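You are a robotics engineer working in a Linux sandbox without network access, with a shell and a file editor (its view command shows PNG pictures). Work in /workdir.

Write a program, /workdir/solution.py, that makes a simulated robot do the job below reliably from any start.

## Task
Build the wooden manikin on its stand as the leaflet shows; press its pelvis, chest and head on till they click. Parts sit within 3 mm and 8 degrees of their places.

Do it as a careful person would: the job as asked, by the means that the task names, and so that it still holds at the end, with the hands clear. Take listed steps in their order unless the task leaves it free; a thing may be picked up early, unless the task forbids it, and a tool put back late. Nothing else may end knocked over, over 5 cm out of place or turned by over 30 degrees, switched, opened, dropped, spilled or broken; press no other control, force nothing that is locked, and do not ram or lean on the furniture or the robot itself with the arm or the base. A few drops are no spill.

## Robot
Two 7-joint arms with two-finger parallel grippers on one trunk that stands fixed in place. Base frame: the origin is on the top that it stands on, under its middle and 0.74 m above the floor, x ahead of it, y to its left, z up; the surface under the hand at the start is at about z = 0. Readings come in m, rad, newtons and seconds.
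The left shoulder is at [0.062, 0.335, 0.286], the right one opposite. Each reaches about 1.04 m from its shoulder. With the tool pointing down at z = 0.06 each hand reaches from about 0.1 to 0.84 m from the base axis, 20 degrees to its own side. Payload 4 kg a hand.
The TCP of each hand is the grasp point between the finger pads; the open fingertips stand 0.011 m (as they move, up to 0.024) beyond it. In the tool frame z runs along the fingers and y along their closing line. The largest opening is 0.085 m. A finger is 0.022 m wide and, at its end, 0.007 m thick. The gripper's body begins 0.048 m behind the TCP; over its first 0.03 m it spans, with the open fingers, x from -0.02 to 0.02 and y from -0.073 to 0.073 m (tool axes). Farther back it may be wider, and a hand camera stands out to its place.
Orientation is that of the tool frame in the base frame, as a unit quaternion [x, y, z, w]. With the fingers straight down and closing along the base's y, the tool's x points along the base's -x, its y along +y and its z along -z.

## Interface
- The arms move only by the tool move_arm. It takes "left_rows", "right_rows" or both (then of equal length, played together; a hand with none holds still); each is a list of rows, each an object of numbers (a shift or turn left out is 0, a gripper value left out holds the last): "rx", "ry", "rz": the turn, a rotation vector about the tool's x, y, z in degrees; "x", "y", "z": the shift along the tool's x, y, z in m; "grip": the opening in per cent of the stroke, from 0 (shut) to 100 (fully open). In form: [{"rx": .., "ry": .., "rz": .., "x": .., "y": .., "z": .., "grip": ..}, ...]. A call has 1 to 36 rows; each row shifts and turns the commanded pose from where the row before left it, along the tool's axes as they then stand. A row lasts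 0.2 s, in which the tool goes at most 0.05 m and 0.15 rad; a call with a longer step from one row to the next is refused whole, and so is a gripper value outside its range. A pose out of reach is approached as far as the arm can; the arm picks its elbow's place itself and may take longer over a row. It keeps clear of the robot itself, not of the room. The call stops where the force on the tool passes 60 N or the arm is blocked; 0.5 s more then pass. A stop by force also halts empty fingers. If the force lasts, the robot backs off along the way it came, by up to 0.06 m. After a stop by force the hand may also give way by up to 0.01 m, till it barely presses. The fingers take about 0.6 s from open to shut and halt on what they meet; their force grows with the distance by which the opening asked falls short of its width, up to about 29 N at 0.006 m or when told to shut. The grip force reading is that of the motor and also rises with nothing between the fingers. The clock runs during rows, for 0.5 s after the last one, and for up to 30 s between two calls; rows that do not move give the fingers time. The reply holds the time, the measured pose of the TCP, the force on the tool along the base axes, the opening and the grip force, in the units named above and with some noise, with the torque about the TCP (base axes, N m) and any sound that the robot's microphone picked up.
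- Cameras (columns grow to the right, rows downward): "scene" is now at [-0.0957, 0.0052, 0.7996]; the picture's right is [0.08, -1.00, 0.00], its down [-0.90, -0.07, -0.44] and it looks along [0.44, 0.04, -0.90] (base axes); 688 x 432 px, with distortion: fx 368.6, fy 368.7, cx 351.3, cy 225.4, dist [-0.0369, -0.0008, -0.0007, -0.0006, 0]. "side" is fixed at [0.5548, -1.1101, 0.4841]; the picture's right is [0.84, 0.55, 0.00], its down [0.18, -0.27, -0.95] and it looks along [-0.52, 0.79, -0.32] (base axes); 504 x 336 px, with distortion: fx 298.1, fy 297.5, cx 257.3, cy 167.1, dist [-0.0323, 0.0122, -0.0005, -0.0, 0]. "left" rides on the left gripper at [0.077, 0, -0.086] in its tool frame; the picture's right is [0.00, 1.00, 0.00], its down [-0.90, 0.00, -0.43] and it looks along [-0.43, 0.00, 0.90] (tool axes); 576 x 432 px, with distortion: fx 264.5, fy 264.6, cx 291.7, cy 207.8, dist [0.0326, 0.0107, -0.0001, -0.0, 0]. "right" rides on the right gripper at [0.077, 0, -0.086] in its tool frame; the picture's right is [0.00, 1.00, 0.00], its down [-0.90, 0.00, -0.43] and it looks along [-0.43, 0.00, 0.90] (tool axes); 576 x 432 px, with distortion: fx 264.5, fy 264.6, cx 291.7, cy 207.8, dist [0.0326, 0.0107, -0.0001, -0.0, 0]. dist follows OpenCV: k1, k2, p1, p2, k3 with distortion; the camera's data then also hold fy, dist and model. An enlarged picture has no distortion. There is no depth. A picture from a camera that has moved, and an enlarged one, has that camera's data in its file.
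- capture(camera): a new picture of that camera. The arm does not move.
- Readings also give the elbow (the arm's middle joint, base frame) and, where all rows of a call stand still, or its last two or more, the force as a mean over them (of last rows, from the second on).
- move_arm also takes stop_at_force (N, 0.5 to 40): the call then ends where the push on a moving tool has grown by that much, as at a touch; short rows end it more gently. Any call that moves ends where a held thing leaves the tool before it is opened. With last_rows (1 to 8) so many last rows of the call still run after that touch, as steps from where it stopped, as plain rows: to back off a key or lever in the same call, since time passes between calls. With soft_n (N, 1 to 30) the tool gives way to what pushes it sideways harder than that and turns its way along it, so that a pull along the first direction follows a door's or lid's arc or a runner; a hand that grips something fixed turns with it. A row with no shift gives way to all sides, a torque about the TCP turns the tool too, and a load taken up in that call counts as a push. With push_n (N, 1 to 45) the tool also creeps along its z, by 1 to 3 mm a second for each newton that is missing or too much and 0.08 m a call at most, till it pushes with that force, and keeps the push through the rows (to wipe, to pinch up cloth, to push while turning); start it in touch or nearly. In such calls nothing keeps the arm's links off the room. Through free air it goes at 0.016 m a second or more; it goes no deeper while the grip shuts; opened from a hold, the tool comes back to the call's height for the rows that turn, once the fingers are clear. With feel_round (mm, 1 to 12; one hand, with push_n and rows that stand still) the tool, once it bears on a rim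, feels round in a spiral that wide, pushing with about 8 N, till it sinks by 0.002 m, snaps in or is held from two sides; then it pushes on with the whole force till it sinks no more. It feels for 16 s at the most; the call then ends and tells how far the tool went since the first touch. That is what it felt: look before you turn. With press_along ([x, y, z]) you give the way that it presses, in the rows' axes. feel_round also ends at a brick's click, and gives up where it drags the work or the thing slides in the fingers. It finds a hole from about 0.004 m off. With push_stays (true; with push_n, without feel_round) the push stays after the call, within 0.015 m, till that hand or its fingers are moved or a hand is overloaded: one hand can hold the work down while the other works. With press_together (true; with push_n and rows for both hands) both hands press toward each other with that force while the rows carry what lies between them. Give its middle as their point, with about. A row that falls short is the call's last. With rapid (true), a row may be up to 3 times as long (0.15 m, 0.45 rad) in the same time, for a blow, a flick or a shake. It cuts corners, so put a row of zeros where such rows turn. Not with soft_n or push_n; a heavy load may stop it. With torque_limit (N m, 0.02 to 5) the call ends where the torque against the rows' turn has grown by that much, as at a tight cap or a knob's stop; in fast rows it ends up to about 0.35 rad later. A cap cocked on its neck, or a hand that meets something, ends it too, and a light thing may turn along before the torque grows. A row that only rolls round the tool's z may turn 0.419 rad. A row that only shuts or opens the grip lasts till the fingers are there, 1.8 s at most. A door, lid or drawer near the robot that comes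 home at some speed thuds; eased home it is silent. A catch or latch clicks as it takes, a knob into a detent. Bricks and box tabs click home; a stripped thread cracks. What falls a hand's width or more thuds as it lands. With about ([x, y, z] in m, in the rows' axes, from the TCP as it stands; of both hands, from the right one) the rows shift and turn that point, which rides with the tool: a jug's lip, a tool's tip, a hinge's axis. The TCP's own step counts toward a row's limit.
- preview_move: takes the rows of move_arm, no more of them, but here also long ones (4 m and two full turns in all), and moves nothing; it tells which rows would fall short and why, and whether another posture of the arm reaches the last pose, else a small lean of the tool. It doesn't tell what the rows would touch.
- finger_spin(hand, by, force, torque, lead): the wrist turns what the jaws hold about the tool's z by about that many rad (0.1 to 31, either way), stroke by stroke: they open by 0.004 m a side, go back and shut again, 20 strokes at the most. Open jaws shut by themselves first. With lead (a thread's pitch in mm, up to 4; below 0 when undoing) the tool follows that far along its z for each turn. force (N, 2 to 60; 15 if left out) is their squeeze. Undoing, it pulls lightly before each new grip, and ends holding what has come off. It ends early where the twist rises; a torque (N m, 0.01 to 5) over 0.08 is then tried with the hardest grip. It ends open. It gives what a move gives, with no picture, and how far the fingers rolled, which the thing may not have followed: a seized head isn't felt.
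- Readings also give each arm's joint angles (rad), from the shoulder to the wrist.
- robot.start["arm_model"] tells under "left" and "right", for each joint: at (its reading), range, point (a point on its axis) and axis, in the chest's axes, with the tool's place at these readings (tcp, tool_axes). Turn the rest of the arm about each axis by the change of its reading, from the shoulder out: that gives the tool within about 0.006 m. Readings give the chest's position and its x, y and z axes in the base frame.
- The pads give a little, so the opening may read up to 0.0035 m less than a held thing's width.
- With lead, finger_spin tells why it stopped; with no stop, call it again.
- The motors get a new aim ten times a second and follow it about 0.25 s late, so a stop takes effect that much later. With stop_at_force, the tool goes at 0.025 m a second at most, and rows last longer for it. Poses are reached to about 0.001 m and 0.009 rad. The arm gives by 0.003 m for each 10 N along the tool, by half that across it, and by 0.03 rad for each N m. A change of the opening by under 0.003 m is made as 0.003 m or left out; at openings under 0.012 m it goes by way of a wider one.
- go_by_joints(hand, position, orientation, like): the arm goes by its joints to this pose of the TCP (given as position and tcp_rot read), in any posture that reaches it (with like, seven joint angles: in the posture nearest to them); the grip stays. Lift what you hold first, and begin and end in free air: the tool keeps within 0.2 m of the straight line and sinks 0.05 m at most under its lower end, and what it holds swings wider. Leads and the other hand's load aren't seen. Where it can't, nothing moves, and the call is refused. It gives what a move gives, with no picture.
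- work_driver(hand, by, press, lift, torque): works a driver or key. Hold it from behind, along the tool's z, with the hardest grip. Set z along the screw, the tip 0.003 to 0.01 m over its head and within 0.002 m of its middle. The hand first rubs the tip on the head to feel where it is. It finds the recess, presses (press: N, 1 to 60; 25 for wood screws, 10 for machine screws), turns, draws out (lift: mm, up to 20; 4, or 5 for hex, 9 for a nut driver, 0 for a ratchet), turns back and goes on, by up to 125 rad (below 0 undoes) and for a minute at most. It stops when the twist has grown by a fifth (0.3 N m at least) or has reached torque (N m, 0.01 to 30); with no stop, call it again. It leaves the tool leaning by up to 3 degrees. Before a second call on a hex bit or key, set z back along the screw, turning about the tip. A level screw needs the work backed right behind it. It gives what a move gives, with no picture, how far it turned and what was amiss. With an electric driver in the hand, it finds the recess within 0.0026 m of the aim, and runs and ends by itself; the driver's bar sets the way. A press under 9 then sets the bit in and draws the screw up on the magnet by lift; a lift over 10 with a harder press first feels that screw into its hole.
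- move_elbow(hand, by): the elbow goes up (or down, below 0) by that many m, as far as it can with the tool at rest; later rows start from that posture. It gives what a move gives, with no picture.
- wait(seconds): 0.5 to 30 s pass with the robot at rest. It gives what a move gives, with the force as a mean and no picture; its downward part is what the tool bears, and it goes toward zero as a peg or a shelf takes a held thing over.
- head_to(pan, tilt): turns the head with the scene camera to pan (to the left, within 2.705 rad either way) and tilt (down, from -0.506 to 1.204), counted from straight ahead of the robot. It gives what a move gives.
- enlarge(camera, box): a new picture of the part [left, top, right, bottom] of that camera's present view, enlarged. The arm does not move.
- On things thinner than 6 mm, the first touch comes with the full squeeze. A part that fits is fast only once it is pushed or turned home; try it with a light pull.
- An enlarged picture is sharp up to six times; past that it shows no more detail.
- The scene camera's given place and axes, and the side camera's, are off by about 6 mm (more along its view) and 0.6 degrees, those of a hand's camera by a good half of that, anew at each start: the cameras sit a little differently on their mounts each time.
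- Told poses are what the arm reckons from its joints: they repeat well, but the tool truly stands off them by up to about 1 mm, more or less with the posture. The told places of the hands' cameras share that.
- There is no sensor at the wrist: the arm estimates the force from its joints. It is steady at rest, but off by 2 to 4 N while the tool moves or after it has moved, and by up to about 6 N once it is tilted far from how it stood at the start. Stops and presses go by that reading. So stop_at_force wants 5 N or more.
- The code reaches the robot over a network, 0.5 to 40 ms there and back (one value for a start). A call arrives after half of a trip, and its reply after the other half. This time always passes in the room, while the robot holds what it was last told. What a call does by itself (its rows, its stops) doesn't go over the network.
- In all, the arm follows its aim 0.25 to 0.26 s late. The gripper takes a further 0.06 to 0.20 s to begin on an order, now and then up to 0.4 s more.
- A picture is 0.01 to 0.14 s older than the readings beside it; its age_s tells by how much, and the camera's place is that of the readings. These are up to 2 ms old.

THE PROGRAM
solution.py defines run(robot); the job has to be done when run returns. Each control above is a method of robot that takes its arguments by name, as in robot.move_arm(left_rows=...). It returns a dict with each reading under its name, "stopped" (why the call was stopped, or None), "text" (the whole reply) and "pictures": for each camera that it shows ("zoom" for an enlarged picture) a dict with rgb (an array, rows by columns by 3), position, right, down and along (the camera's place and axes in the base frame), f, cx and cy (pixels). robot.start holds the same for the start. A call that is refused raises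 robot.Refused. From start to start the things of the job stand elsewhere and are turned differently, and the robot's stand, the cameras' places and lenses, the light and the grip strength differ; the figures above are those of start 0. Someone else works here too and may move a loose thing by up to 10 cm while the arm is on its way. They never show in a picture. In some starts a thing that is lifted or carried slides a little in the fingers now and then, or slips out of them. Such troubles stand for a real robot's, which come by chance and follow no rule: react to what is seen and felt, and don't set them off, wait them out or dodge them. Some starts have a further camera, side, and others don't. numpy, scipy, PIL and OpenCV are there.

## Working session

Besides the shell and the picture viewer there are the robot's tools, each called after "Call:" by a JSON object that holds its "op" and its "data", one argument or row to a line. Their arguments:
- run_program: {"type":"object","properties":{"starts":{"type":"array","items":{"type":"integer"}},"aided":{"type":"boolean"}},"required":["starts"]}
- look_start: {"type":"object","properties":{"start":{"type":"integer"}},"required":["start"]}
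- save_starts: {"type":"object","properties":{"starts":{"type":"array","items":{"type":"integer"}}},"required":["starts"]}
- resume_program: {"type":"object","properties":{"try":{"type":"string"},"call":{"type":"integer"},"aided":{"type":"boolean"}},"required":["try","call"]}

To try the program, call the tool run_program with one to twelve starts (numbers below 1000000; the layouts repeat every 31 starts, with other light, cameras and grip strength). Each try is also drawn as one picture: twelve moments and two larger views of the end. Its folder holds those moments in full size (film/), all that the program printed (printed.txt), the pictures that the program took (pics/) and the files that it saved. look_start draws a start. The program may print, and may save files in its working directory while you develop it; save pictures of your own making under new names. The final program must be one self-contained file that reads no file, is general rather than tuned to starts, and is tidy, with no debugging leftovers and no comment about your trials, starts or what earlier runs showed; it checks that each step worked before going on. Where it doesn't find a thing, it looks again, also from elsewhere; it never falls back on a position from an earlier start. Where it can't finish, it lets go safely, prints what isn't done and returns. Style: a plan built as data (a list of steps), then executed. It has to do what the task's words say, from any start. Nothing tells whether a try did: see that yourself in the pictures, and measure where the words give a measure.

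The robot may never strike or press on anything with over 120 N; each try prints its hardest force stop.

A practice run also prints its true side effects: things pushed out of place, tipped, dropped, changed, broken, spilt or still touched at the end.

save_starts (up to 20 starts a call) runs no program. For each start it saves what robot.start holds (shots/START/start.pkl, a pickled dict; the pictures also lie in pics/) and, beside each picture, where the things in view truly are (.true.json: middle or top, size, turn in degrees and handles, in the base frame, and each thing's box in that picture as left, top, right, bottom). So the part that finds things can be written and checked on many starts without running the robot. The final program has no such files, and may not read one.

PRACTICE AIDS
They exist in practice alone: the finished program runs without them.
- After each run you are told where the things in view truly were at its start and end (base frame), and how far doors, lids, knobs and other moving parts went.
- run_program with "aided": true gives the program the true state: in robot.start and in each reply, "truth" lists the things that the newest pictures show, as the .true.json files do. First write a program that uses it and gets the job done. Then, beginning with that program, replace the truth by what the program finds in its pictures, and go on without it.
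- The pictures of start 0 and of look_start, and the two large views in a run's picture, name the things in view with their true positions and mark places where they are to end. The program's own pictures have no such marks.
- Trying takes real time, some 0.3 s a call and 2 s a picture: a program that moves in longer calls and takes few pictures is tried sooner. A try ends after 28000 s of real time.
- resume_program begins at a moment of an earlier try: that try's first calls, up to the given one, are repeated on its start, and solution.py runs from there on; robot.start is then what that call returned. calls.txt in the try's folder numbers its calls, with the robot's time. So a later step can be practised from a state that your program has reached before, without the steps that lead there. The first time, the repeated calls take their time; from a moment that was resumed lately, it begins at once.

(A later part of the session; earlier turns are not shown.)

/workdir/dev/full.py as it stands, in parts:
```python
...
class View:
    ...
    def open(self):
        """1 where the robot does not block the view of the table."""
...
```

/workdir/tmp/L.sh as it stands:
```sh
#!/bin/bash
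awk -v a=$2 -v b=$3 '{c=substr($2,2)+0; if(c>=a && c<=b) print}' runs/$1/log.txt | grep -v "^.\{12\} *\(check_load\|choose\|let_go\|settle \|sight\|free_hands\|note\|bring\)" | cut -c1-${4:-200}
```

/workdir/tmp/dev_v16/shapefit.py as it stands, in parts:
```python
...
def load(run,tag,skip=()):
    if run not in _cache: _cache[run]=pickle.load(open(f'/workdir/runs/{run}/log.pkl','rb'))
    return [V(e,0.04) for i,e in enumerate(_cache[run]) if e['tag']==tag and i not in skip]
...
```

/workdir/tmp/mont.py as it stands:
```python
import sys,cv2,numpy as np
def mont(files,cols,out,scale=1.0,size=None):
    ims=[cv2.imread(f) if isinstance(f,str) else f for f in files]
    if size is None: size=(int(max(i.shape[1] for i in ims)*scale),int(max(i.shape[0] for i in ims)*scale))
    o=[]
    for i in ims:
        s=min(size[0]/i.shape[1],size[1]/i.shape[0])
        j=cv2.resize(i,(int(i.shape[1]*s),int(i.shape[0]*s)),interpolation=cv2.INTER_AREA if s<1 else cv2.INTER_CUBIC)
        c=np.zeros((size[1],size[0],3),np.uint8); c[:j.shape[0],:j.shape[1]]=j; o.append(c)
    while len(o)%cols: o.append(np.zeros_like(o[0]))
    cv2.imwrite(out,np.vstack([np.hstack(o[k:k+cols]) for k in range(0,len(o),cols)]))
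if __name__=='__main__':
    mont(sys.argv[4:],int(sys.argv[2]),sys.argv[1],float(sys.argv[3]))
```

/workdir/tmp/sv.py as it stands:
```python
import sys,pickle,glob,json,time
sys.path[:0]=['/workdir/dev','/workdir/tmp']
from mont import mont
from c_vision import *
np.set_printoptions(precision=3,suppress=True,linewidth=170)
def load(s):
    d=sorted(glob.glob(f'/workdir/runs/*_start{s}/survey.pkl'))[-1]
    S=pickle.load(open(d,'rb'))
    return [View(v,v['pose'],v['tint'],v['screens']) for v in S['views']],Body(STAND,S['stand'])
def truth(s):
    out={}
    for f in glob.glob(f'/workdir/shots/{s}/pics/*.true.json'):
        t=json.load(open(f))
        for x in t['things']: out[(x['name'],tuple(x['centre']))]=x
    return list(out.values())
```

```bash
cd /workdir; cat dev/dbg.py; cat tmp/q11.py; cat tmp/p4.py
```

```text
"""Development wrapper: logs calls and fits."""
import sys,time,pickle,traceback,functools,os
sys.path.insert(0,'/workdir/tmp')
import numpy as np, cv2
cv2.setNumThreads(1)
from mont import mont
np.set_printoptions(precision=2,suppress=True,linewidth=200)
T0=time.time(); F=None; DEPTH=[0]; N=[0]; NF=[0]; STATE={}
def P(*a):
    global F
    if F is None: F=open('log.txt','w')
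    print(f'{time.time()-T0:5.0f} c{N[0]:<4d}'+' '*DEPTH[0],*a,file=F,flush=True)
def short(x):
    if hasattr(x,'hand') and hasattr(x,'chain'): return x.hand
    if hasattr(x,'kind') and hasattr(x,'middle'): return f'{x.kind.name}@{x.middle*1e3}'
    if type(x).__name__ in('Put','Press'): return str(x)
    if type(x).__name__=='Grasp':
        t=x.part.pose@np.linalg.inv(x.grip)
        return f'G({x.arm.hand} {short(x.part)} w{x.width*1e3:.1f} gap{x.gap*1e3:.1f} cost{x.cost:.1f} z{t[:3,2]} rise{x.target.rise*1e3:.0f})'
    if isinstance(x,float): return '%.4f'%x
    return ''
def dump(name):
    M=STATE['M']; b=STATE.get('builder')
    if b is None: return
    class Pk(pickle.Pickler):
        def persistent_id(s,o):
            if isinstance(o,M['Kind']): return o.name
            if o is b.room.link.robot: return 'robot'
            if isinstance(o,np.ndarray) and o.ndim==3 and o.dtype==np.uint8: return 'img'
            if isinstance(o,M['Chore']): return 'chore'+o.words
    os.makedirs('states',exist_ok=True); Pk(open(f'states/{name}.pkl','wb')).dump(b)
def load(M,path,robot=None):
    kinds={k.name:k for k in M['KINDS']+(M['STAND'],)}; kinds.update({'chore'+s.words:s for s in M['make_plan']() if isinstance(s,M['Chore'])})
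    class Up(pickle.Unpickler):
        def persistent_load(s,p): return robot if p=='robot' else np.zeros((1,1,3),np.uint8) if p=='img' else kinds[p]
        def find_class(s,mod,name):
            if mod=='full':
                o=M[name.split('.')[0]]
                for n in name.split('.')[1:]: o=getattr(o,n)
                return o
            return super().find_class(mod,name)
    b=Up(open(path,'rb')).load()
    if robot is not None: b.room.link.state.update(robot.start)
    return b
def trace(cls,name):
    f=getattr(cls,name)
    @functools.wraps(f)
    def g(self,*a,**k):
        if name in('put','press','inspect','recover'): STATE['builder']=self; dump('s%d'%N[0])
        P(name,*[short(x) for x in a]); DEPTH[0]+=1
        try: return f(self,*a,**k)
        except Exception as e:
            if not getattr(e,'told',0):
                e.told=1; P('!!',type(e).__name__,e)
                if type(e).__name__ not in('Trouble','NoWay'): P(traceback.format_exc())
                dump('t%d'%N[0])
            raise
        finally: DEPTH[0]-=1
    setattr(cls,name,g)
def install(M,pics=True):
    """M: dict of module globals that hold the names."""
    STATE['M']=M; Link=M['Link']; call=Link.call
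    def call2(self,control,**k):
        N[0]+=1; STATE['link']=self
        try: r=call(self,control,**k)
        except Exception as e:
            P('  > REFUSED',control,e,{a:(np.array(b) if isinstance(b,list) and not a.endswith('rows') else '') for a,b in k.items()},k.get('hand'),np.array(self.state.get(str(k.get('hand'))+'_joint angles')),np.array(self.state.get(str(k.get('hand'))+'_position'))); raise
        odd=[l for l in r.get('text','').split('\n') if not l.startswith(('left_','right_','chest','head','t:','heard','stopped')) and 'joints allow' not in l] if control in('move_arm','go_by_joints') else []
        if odd: P('   ODD',odd)
        snd=[l for l in r.get('text','').split('\n') if 'heard' in l.lower()]
        if 'feel_round' in k: P('   TEXT',{a:b for a,b in r.items() if not a.startswith(('left','right','chest','head','pictures','text','truth'))},[l for l in r['text'].split('\n') if not l.startswith(('left','right','chest','head'))])
        if r.get('stopped') or snd or 'stop_at_force' in k or 'push_n' in k:
            h=k.get('hand') or ('left' if 'left_rows' in k else 'right')
            P('  >',control,h,{a:b for a,b in k.items() if not a.endswith('rows') and a not in('position','orientation','like')},r.get('stopped'),snd,'pos',np.array(r[h+'_position'])*1e3,'F',np.array(r[h+'_contact_force']))
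        return r
    Link.call=call2
    for c,names in (('Room','find_stand calibrate survey'),('Handler','pick check_load bring let_go set_down put_aside free_hands'),('Builder','choose sight settle thread seat put press recover inspect review check_seat reopen note')):
        for n in names.split():
            if n in vars(M[c]): trace(M[c],n)
    B=M['Builder']; hl=B.height_left
    def hl2(self,arm,step,bearers):
        r=hl(self,arm,step,bearers); P('height_left %.1f'%(r*1e3),'exact',arm.exact_pose()[:3,3]*1e3); return r
    B.height_left=hl2
    H=M['Handler']; cl=H.check_load
    def cl2(self,arm):
        a=arm.load; cl(self,arm); b=arm.load; R=arm.pose[:3,:3]
        d=1e3*R@(b.middle-a.middle); r=np.degrees(M['offset'](b.pose,a.pose)[3:])
        if np.linalg.norm(d)>1.5 or np.linalg.norm(r)>4: P('SLID',a.kind.name,d,r)
    H.check_load=cl2
    R=M['Room']; sv=R.survey; ov=R.overview; got=[]
    def ov2(self,*a):
        v=ov(self,*a); got.extend(v); return v
    def sv2(self,wanted):
        got.clear(); sv(self,wanted); P('found',len(self.loose),'of',len(wanted),'views',len(got),[k.name for k in set(wanted) if wanted.count(k)>sum(b.kind is k for b in self.loose)])
        K=M['KINDS']; STATE['ns']=STATE.get('ns',0)+1
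        pickle.dump(dict(views=[dict(rgb=v.rgb,f=v.focal,cx=v.centre[0],cy=v.centre[1],pose=v.pose,tint=v.tint,screens=v.screens) for v in got] if STATE['ns']>1 else [],stand=self.stand.pose,
          wanted=[K.index(k) for k in wanted],loose=[(K.index(b.kind),b.pose) for b in self.loose],built=[(K.index(b.kind),b.pose) for b in self.built],boards=self.boards,clutter=self.clutter,unseen=self.unseen,furniture=self.furniture),open('sv%d.pkl'%STATE['ns'],'wb'))
    wt=R.watch
    def wt2(self,arm,*a):
        v=wt(self,arm,*a)
        if v is None: P('NOVIEW',arm.hand); dump('w%d'%N[0])
        return v
    R.watch=wt2
    R.survey=sv2; R.overview=ov2
    st=B.settle
    def st2(self,arm,goal,play):
        n=N[0]; r=st(self,arm,goal,play); P('settled in',(N[0]-n-1)//2-1,'miss',1e3*(goal[:3,3]-M['place'](r,arm.load.pose[:3,3])),'rot',np.degrees(M['offset'](goal,r@arm.load.pose)[3:]),'exact',arm.exact_pose()[:3,3]*1e3); return r
    B.settle=st2
    fit=M['fit']; offset=M['offset']
    def fit2(views,bodies,spreads,*a,**k):
        r=fit(views,bodies,spreads,*a,**k)
        r.first=list(bodies); who=sys._getframe(1).f_code.co_name
        if who in('identify','match_marks'): return r
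        if not QUIET[0]: show(r,bodies,who)
        return r
    lk=M['likeliest']; QUIET=[0]
    def lk2(fits):
        got=[]
        def each():
            for f in fits: got.append(f); yield f
        QUIET[0]=1
        try: r=lk(each())
        finally: QUIET[0]=0
        who=sys._getframe(1).f_code.co_name
        show(got[0],got[0].first,who)
        if r is not got[0]: show(r,got[0].first,who+' ALT%d/%d'%([g is r for g in got].index(True),len(got)))
        return r
    M['likeliest']=lk2
    def show(r,bodies,who):
        views=r.views
        NF[0]+=1
        P(f'fit{NF[0]}',who,' | '.join(f'{b.kind.name} d{np.round(1e3*(n.middle-b.middle),1)} r{np.round(np.degrees(offset(n.pose,b.pose)[3:]),1)} '+','.join('%d-%d/%d'%(h,m,c) for h,m,c in zip(r.hits[:,i],r.misses[:,i],r.counts[:,i]))+' a%.2f'%r.accord(i) for i,(b,n) in enumerate(zip(bodies,r.bodies))),
          'doubt %.3f'%(1e3*r.doubt(r.bodies[0].pose[:3,3])) if len(bodies)>1 else '')
        if pics and views:
            ims=[]
            for v in r.views:
                im=v.rgb[...,::-1].copy(); im=(255*(im/255.)**0.7).astype(np.uint8)
                for b in r.bodies:
                    tr=M['mark_outline'] if b.kind is M['STAND'] else M['outline']
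                    p,_=tr(v,b,np.zeros(im.shape[:2],np.uint8))
                    if len(p):
                        hid=M['hidden'](v.pose[:3,3],p,v.screens)
                        for q,h in zip(v.project(p),hid): cv2.circle(im,tuple((q.clip(-1e4,1e4)*16).astype(int).tolist()),16,(255,0,0) if h else (0,255,0),-1,cv2.LINE_AA,4)
                ims.append(im)
            os.makedirs('fits',exist_ok=True); mont(ims,len(ims),f'fits/{NF[0]}.jpg',size=(480,400))
    M['fit']=fit2
import p1,dbg
from p1 import getroom,sys,time
from h_job import *
np.set_printoptions(precision=1,suppress=True)
for s,kind in ((10,PELVIS),(13,UPPER_ARM),(11,UPPER_ARM),(2,FOOT)):
  room=getroom(s); part=min([p for p in room.loose if p.kind is kind],key=lambda p:p.middle[0])
  print(s,dbg.short(part))
  for sampler in (proper_grips,makeshift_grips):
   for arm in room.arms:
    t=time.time(); g,w,c=sampler(room,part,6000); t=time.time()-t; picks=part.pose@inverse(g)
    P=Planner(room,arm,part,Target(room.stand.pose,0.01,np.eye(4)[None]))
    rc=P.rough_cost(picks,P.before); ok=np.flatnonzero(np.isfinite(rc))
    gaps,cost=P.best_opening(P.before,picks[ok],w[ok]); k=np.isfinite(cost); ok,gaps,cost=ok[k],gaps[k],cost[k]
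    print(' ',sampler.__name__,arm.hand,'%.1fs'%t,len(g),np.isfinite(rc).sum(),len(ok))
    for j in np.argsort(cost+c[ok]+rc[ok])[:3]:
        i=ok[j]
        print('     z',picks[i,:3,2]*100,'closing in part',g[i,1,:3]*100,'w %.1f c %.1f rc %.1f t %.1f'%(w[i]*1e3,c[i],rc[i],cost[j]),'tip in part',1e3*place(inverse(g[i]),(0,0,finger_reach(w[i]))),P.pickup(g[i],w[i],gaps[j]) is not None)
import p1
from p1 import getroom,sys,time
from h_job import *
for s in map(int,sys.argv[1:]):
    room=getroom(s); b=Builder(room,make_plan()); o=[]; t0=time.time()
    for step in b.plan:
        if not isinstance(step,Put): continue
        for k in range(8):
            T=b.target_of(step)
            try: g=b.choose(step,T,k)
            except Trouble as e: o.append(step.kind.name+':NONE'); g=None; break
            if g.target is T: break
            o.append('%s*:%s%.1f/%d'%(g.part.kind.name[:5],g.arm.hand[0],g.cost,np.degrees(lean(g.part.pose@inverse(g.grip))))+('w%d'%(g.width*1e3))+('@%d,%d'%tuple(g.part.middle[:2]*1e3)))
            g.part.pose=g.target.pose
        if g and g.cost>4: o.append('%s:%s%.1f/%d'%(g.part.kind.name[:5],g.arm.hand[0],g.cost,np.degrees(lean(g.part.pose@inverse(g.grip))))+('p' if g.width<0.008 else ''))
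        room.loose.remove(g.part if g else [p for p in room.loose if p.kind is step.kind][0]); b.note(step,Body(step.kind,T.pose))
    print(s,'%.0fs'%(time.time()-t0),' '.join(o),flush=True)
```

```bash
cd /workdir; tmp/L.sh 020_start13 760 1010 200 | grep -v "locate" | head -70; ls runs/020_start13 runs/020_start11; ls tmp/*.pkl tmp/rooms 2>/dev/null | head -30; cat tmp/p1.py
```

```text
  709 c768     settled in 4 miss [ 0.04  0.13 -0.18] rot [-0.2   0.14  0.26] exact [251.   -80.04 277.29]
  709 c769       > move_arm left {'stop_at_force': 6} None [] pos [251.  -78.5 271.9] F [ 1.  -1.3  1.1]
  710 c771     fit105 measure upper arm d[ 0.2 -0.3  0.2] r[-0.4 -0.1  0.4] 44-1/45,0-0/2 a0.88 | chest d[ 0.2  0.8 -0.1] r[-0.2  0.2  0.1] 4-0/5,57-0/58 a0.92 doubt 1.095
  711 c772     height_left 5.0 exact [250.93 -80.06 271.37]
  712 c773       > move_arm left {'stop_at_force': 6} None [] pos [251.1 -78.3 267.3] F [ 1.1 -1.2  1.9]
  712 c775     fit106 measure upper arm d[ 0.1 -0.2  0.1] r[-0.3 -0.1  0.3] 45-2/47,11-0/11 a0.89 | chest d[ 0.2  0.4 -0.1] r[-0.2  0.1  0.2] 6-0/8,33-1/34 a0.87 doubt 0.851
  713 c776     height_left 0.5 exact [251.1  -79.84 266.89]
  719 c782   check_seat put on the left upper arm 
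  719 c782  put put on the right upper arm
  769 c782   pick G(left upper arm@[ 176.44 -320.59    9.6 ] w12.5 gap21.5 cost9.1 z[ 0.1  -0.63 -0.77] rise8)
  782 c789    fit108 pick upper arm d[-0.1  0.7  0.7] r[-0.9  1.  -0.1] 177-1/186,142-5/152 a0.96 
  783 c791      > move_arm left {'stop_at_force': 8} None [] pos [ 171.7 -298.9   37.2] F [ 0.3 -1.   1.6]
  784 c793    !! Trouble the fingers did not close on the upper arm
  784 c793  PRINT Trouble at 'put on the right upper arm': the fingers did not close on the upper arm.
  784 c793  recover
  785 c794   review
  794 c802   survey 
  827 c832   found 3 of 3 views 16 []
  827 c832  put put on the right upper arm
  868 c832   pick G(left upper arm@[ 180.29 -324.06    7.74] w69.9 gap74.9 cost6.9 z[-0.05  0.1  -0.99] rise8)
  881 c840    fit121 pick upper arm d[-0.1 -0.1  0.4] r[-0.6 -0.5 -0.1] 179-28/230,172-27/228 a0.85 
  881 c842      > move_arm left {'stop_at_force': 8} None [] pos [ 184.4 -325.4   22.7] F [ 0.3 -1.   1.6]
  883 c843      > move_arm left {} stopped in row 2 (left hand): the held thing left the tool; the commanded pose is now the measured one [] pos [ 185.5 -329.9   38.2] F [ 0.6 -0.3  2.1]
  883 c844    !! Trouble the fingers did not close on the upper arm
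  883 c844  PRINT Trouble at 'put on the right upper arm': the fingers did not close on the upper arm.
  883 c844  recover
  885 c847   review
  894 c855   survey 
  930 c886   found 3 of 3 views 16 []
  930 c886  put put on the right upper arm
  960 c886   pick G(left upper arm@[ 167.77 -305.97    7.44] w17.3 gap22.3 cost4.2 z[-0.2  -0.38 -0.9 ] rise8)
  973 c894    fit134 pick upper arm d[ 0.2 -0.1  0.3] r[-1.1  1.3 -0.3] 202-0/213,180-0/187 a0.98 
  974 c896      > move_arm left {'stop_at_force': 8} None [] pos [ 164.  -309.9   28.7] F [0.6 0.4 2. ]
  977 c900     fit135 fit_load upper arm d[ 0.4  0.7 -1.4] r[-0.4  1.   3.1] 129-0/129 a0.96 
  987 c905     fit136 fit_load upper arm d[ 0.1  0.4 -0.9] r[-0.   0.4  2.9] 125-1/127,121-0/160 a0.97 
  987 c905   set_down left 
  990 c909      fit137 fit_load upper arm d[ 0.2  0.1 -0.8] r[-0.4  0.7  0.3] 114-0/128 a0.95 
  992 c911      > move_arm left {'stop_at_force': 5} None [] pos [ 321.7 -401.    28.7] F [-1.   0.   3.7]
  994 c916    fit138 set_down upper arm d[ 0.1 -0.5 -0.6] r[-1.1  0.3  0.1] 172-0/189,198-0/210 a0.98 
 1025 c916   pick G(left forearm@[ 276.26 -313.05   51.07] w14.4 gap19.4 cost0.7 z[-0.06 -0.14 -0.99] rise8)
 1038 c923    fit139 pick forearm d[-0.5 -0.   0.6] r[0.  0.1 0.6] 101-0/106,99-4/115 a0.95 
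 1039 c925      > move_arm left {'stop_at_force': 8} None [] pos [ 276.4 -313.1   51.2] F [ 1.6 -1.2  1.9]
 1042 c929     fit140 fit_load forearm d[ 0.1 -0.   0. ] r[-0.5 -0.   0.1] 100-0/109 a0.95 
 1042 c929   set_down left 
 1046 c932      fit141 fit_load forearm d[-0.3  0.1  0.3] r[-0.2  0.2  1.6] 89-1/120 a0.93 
 1048 c934      > move_arm left {'stop_at_force': 5} None [] pos [370.8 -76.2  37.9] F [0.7 0.  2.4]
 1050 c939    fit142 set_down forearm d[-0.3 -0.2  0.3] r[ 0.1 -0.3  1.6] 100-13/114,96-5/101 a0.89 
 1074 c939   pick G(left upper arm@[ 324.12 -396.06    8.86] w20.9 gap25.9 cost14.2 z[ 0.41 -0.53 -0.74] rise8)
 1085 c946    fit143 pick upper arm d[-1.  -0.2 -0.1] r[ 0.5 -0.3  0.2] 187-19/213,229-0/233 a0.94 
 1086 c948      > move_arm left {'stop_at_force': 8} None [] pos [ 311.6 -361.2   32.6] F [0.5 0.4 3. ]
 1087 c950    !! Trouble the fingers did not close on the upper arm
 1087 c950  PRINT Trouble at 'put on the right upper arm': the fingers did not close on the upper arm.
 1087 c950  recover
 1088 c951   review
 1095 c958   survey 
 1126 c985   found 3 of 3 views 16 []
 1126 c985  put put on the right upper arm
 1147 c985   pick G(left upper arm@[ 323.34 -406.08    7.52] w13.8 gap18.8 cost11.1 z[ 0.42 -0.53 -0.73] rise8)
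 1161 c993    fit156 pick upper arm d[-0.5  0.2  0.5] r[-0.7  1.3 -0.3] 201-0/234,174-1/213 a0.98 
 1162 c995      > move_arm left {'stop_at_force': 8} None [] pos [ 307.  -429.    32.5] F [ 0.9 -0.4  3.1]
 1163 c997    !! Trouble the fingers did not close on the upper arm
 1163 c997  PRINT Trouble at 'put on the right upper arm': the fingers did not close on the upper arm.
 1163 c997  recover
 1164 c998   review
 1175 c1006  survey 
runs/020_start11:
calls.txt
film
film.png
fits
log.txt
pics
printed.txt
solution.py
states
sv1.pkl
sv2.pkl
sv3.pkl
sv4.pkl
sv5.pkl
sv6.pkl
sv7.pkl

runs/020_start13:
calls.txt
film
film.png
fits
log.txt
pics
printed.txt
solution.py
states
sv1.pkl
sv2.pkl
sv3.pkl
sv4.pkl
sv5.pkl
sv6.pkl
sv7.pkl
tmp/room1.pkl
tmp/room10.pkl
tmp/room11.pkl
tmp/room12.pkl
tmp/room13.pkl
tmp/room14.pkl
tmp/room2.pkl
tmp/room3.pkl
tmp/room4.pkl
tmp/room5.pkl
tmp/room6.pkl
tmp/room7.pkl
tmp/room8.pkl
tmp/room9.pkl
tmp/stand0.pkl
from sv import *
from g_plan import *
import os
W=[FOOT,SHIN,THIGH,UPPER_ARM,FOREARM]*2+[PELVIS,WAIST,CHEST,HEAD]
def getroom(s):
    st=pickle.load(open(f'/workdir/shots/{s}/start.pkl','rb'))
    class R: start=st
    room=Room(R); V,room.stand=load(s)
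    x,y=room.stand.pose[:2,3]
    room.furniture = [box_between((x + 0.47, -2, 0), (2, 2, 2)), box_between((-1, y + 0.97, 0), (2, 2, 2)),box_between((-0.05, -2, 0), (1, y - 0.47, 0.16)),box_between((0.42, -2, 0), (1, y - 0.47, 0.28))]
    fn=f'/workdir/tmp/room{s}.pkl'
    if not os.path.exists(fn):
        room.overview=lambda s:V; room.survey(W)
        pickle.dump(([(KINDS.index(b.kind),b.pose) for b in room.loose],room.boards,room.clutter,room.unseen),open(fn,'wb'))
    L,room.boards,room.clutter,room.unseen=pickle.load(open(fn,'rb'))
    room.loose=[Body(KINDS[k],p) for k,p in L]
    return room
STEPS=[(FOOT,17,0,6.5),(FOOT,-17,0,6.5),(SHIN,17,22,10),(SHIN,-17,22,10),(THIGH,17,83,10),(THIGH,-17,83,10),(PELVIS,0,146,16),(WAIST,0,179,30),(CHEST,0,197,12),(HEAD,0,257,11),(UPPER_ARM,38,235,8.5),(UPPER_ARM,-38,235,8.5),(FOREARM,93,236,10),(FOREARM,-93,236,10)]
if __name__=='__main__':
  for s in map(int,sys.argv[1:]):
    room=getroom(s); o=[]; t0=time.time()
    for kind,x,z,peg in STEPS:
        pose=room.stand.pose@frame(rot(EZ,np.pi*(kind is UPPER_ARM and x<0)),(x*MM,0,z*MM))
        T=Target(pose,(peg+5)*MM,symmetries(kind)); t=time.time()
        parts=[p for p in room.loose if p.kind is kind]
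        g=best_grasp(room,parts,T); tag=''
        if g is None or g.cost>7:
            for p in parts:
                d=best_detour(room,p,T,16 if g is None else g.cost-2+2*(tag=='*'))
                if d: g=d; tag='*'
        if g:
            if tag or g.cost>4: o.append('%s%s:%s%.1f/%d'%(kind.name[:4],tag,g.arm.hand[0],g.cost,np.degrees(lean(g.part.pose@inverse(g.grip))))+('p' if g.width<0.008 else '')+('^' if tag and g.target.pose[2,2]>0.99 else ''))
            room.loose.remove(g.part)
        else:
            o.append(kind.name[:4]+':NONE'); room.loose.remove(parts[0])
        room.built.append(Body(kind,pose))
    print(s,'%.0fs'%(time.time()-t0),' '.join(o),flush=True)
```

View /workdir/start0/pics/000_scene.png

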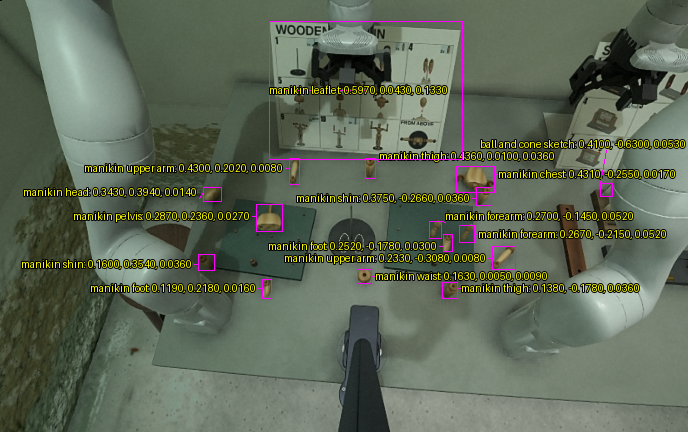

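```bash
cd /workdir/tmp; python mont.py /tmp/m.jpg 1 1 ../runs/020_start11/fits/99.jpg ../runs/020_start13/fits/108.jpg ../runs/020_start13/fits/121.jpg; python - <<'E'
import json,glob
for s in range(16):
    f=glob.glob(f'/workdir/shots/{s}/pics/*.true.json')
    seen={}
    for x in f:
        d=json.load(open(x))
        L=d if isinstance(d,list) else d.get('things',d)
        for t in L:
            if 'upper arm' in t['name']: seen[str(t.get('middle'))]=t
    print(s,[(t.get('middle'),t.get('size'),t.get('turn')) for t in seen.values()])
E
```

```text
0 [(None, [0.072, 0.018, 0.027], None)]
1 [(None, [0.072, 0.018, 0.027], None)]
2 [(None, [0.072, 0.018, 0.027], None)]
3 [(None, [0.072, 0.018, 0.027], None)]
4 [(None, [0.072, 0.018, 0.027], None)]
5 [(None, [0.072, 0.018, 0.027], None)]
6 [(None, [0.072, 0.018, 0.027], None)]
7 [(None, [0.072, 0.018, 0.027], None)]
8 [(None, [0.072, 0.018, 0.027], None)]
9 [(None, [0.072, 0.018, 0.027], None)]
10 [(None, [0.072, 0.018, 0.027], None)]
11 [(None, [0.072, 0.018, 0.027], None)]
12 [(None, [0.072, 0.018, 0.027], None)]
13 [(None, [0.072, 0.018, 0.027], None)]
14 [(None, [0.072, 0.018, 0.027], None)]
15 [(None, [0.072, 0.018, 0.027], None)]
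```

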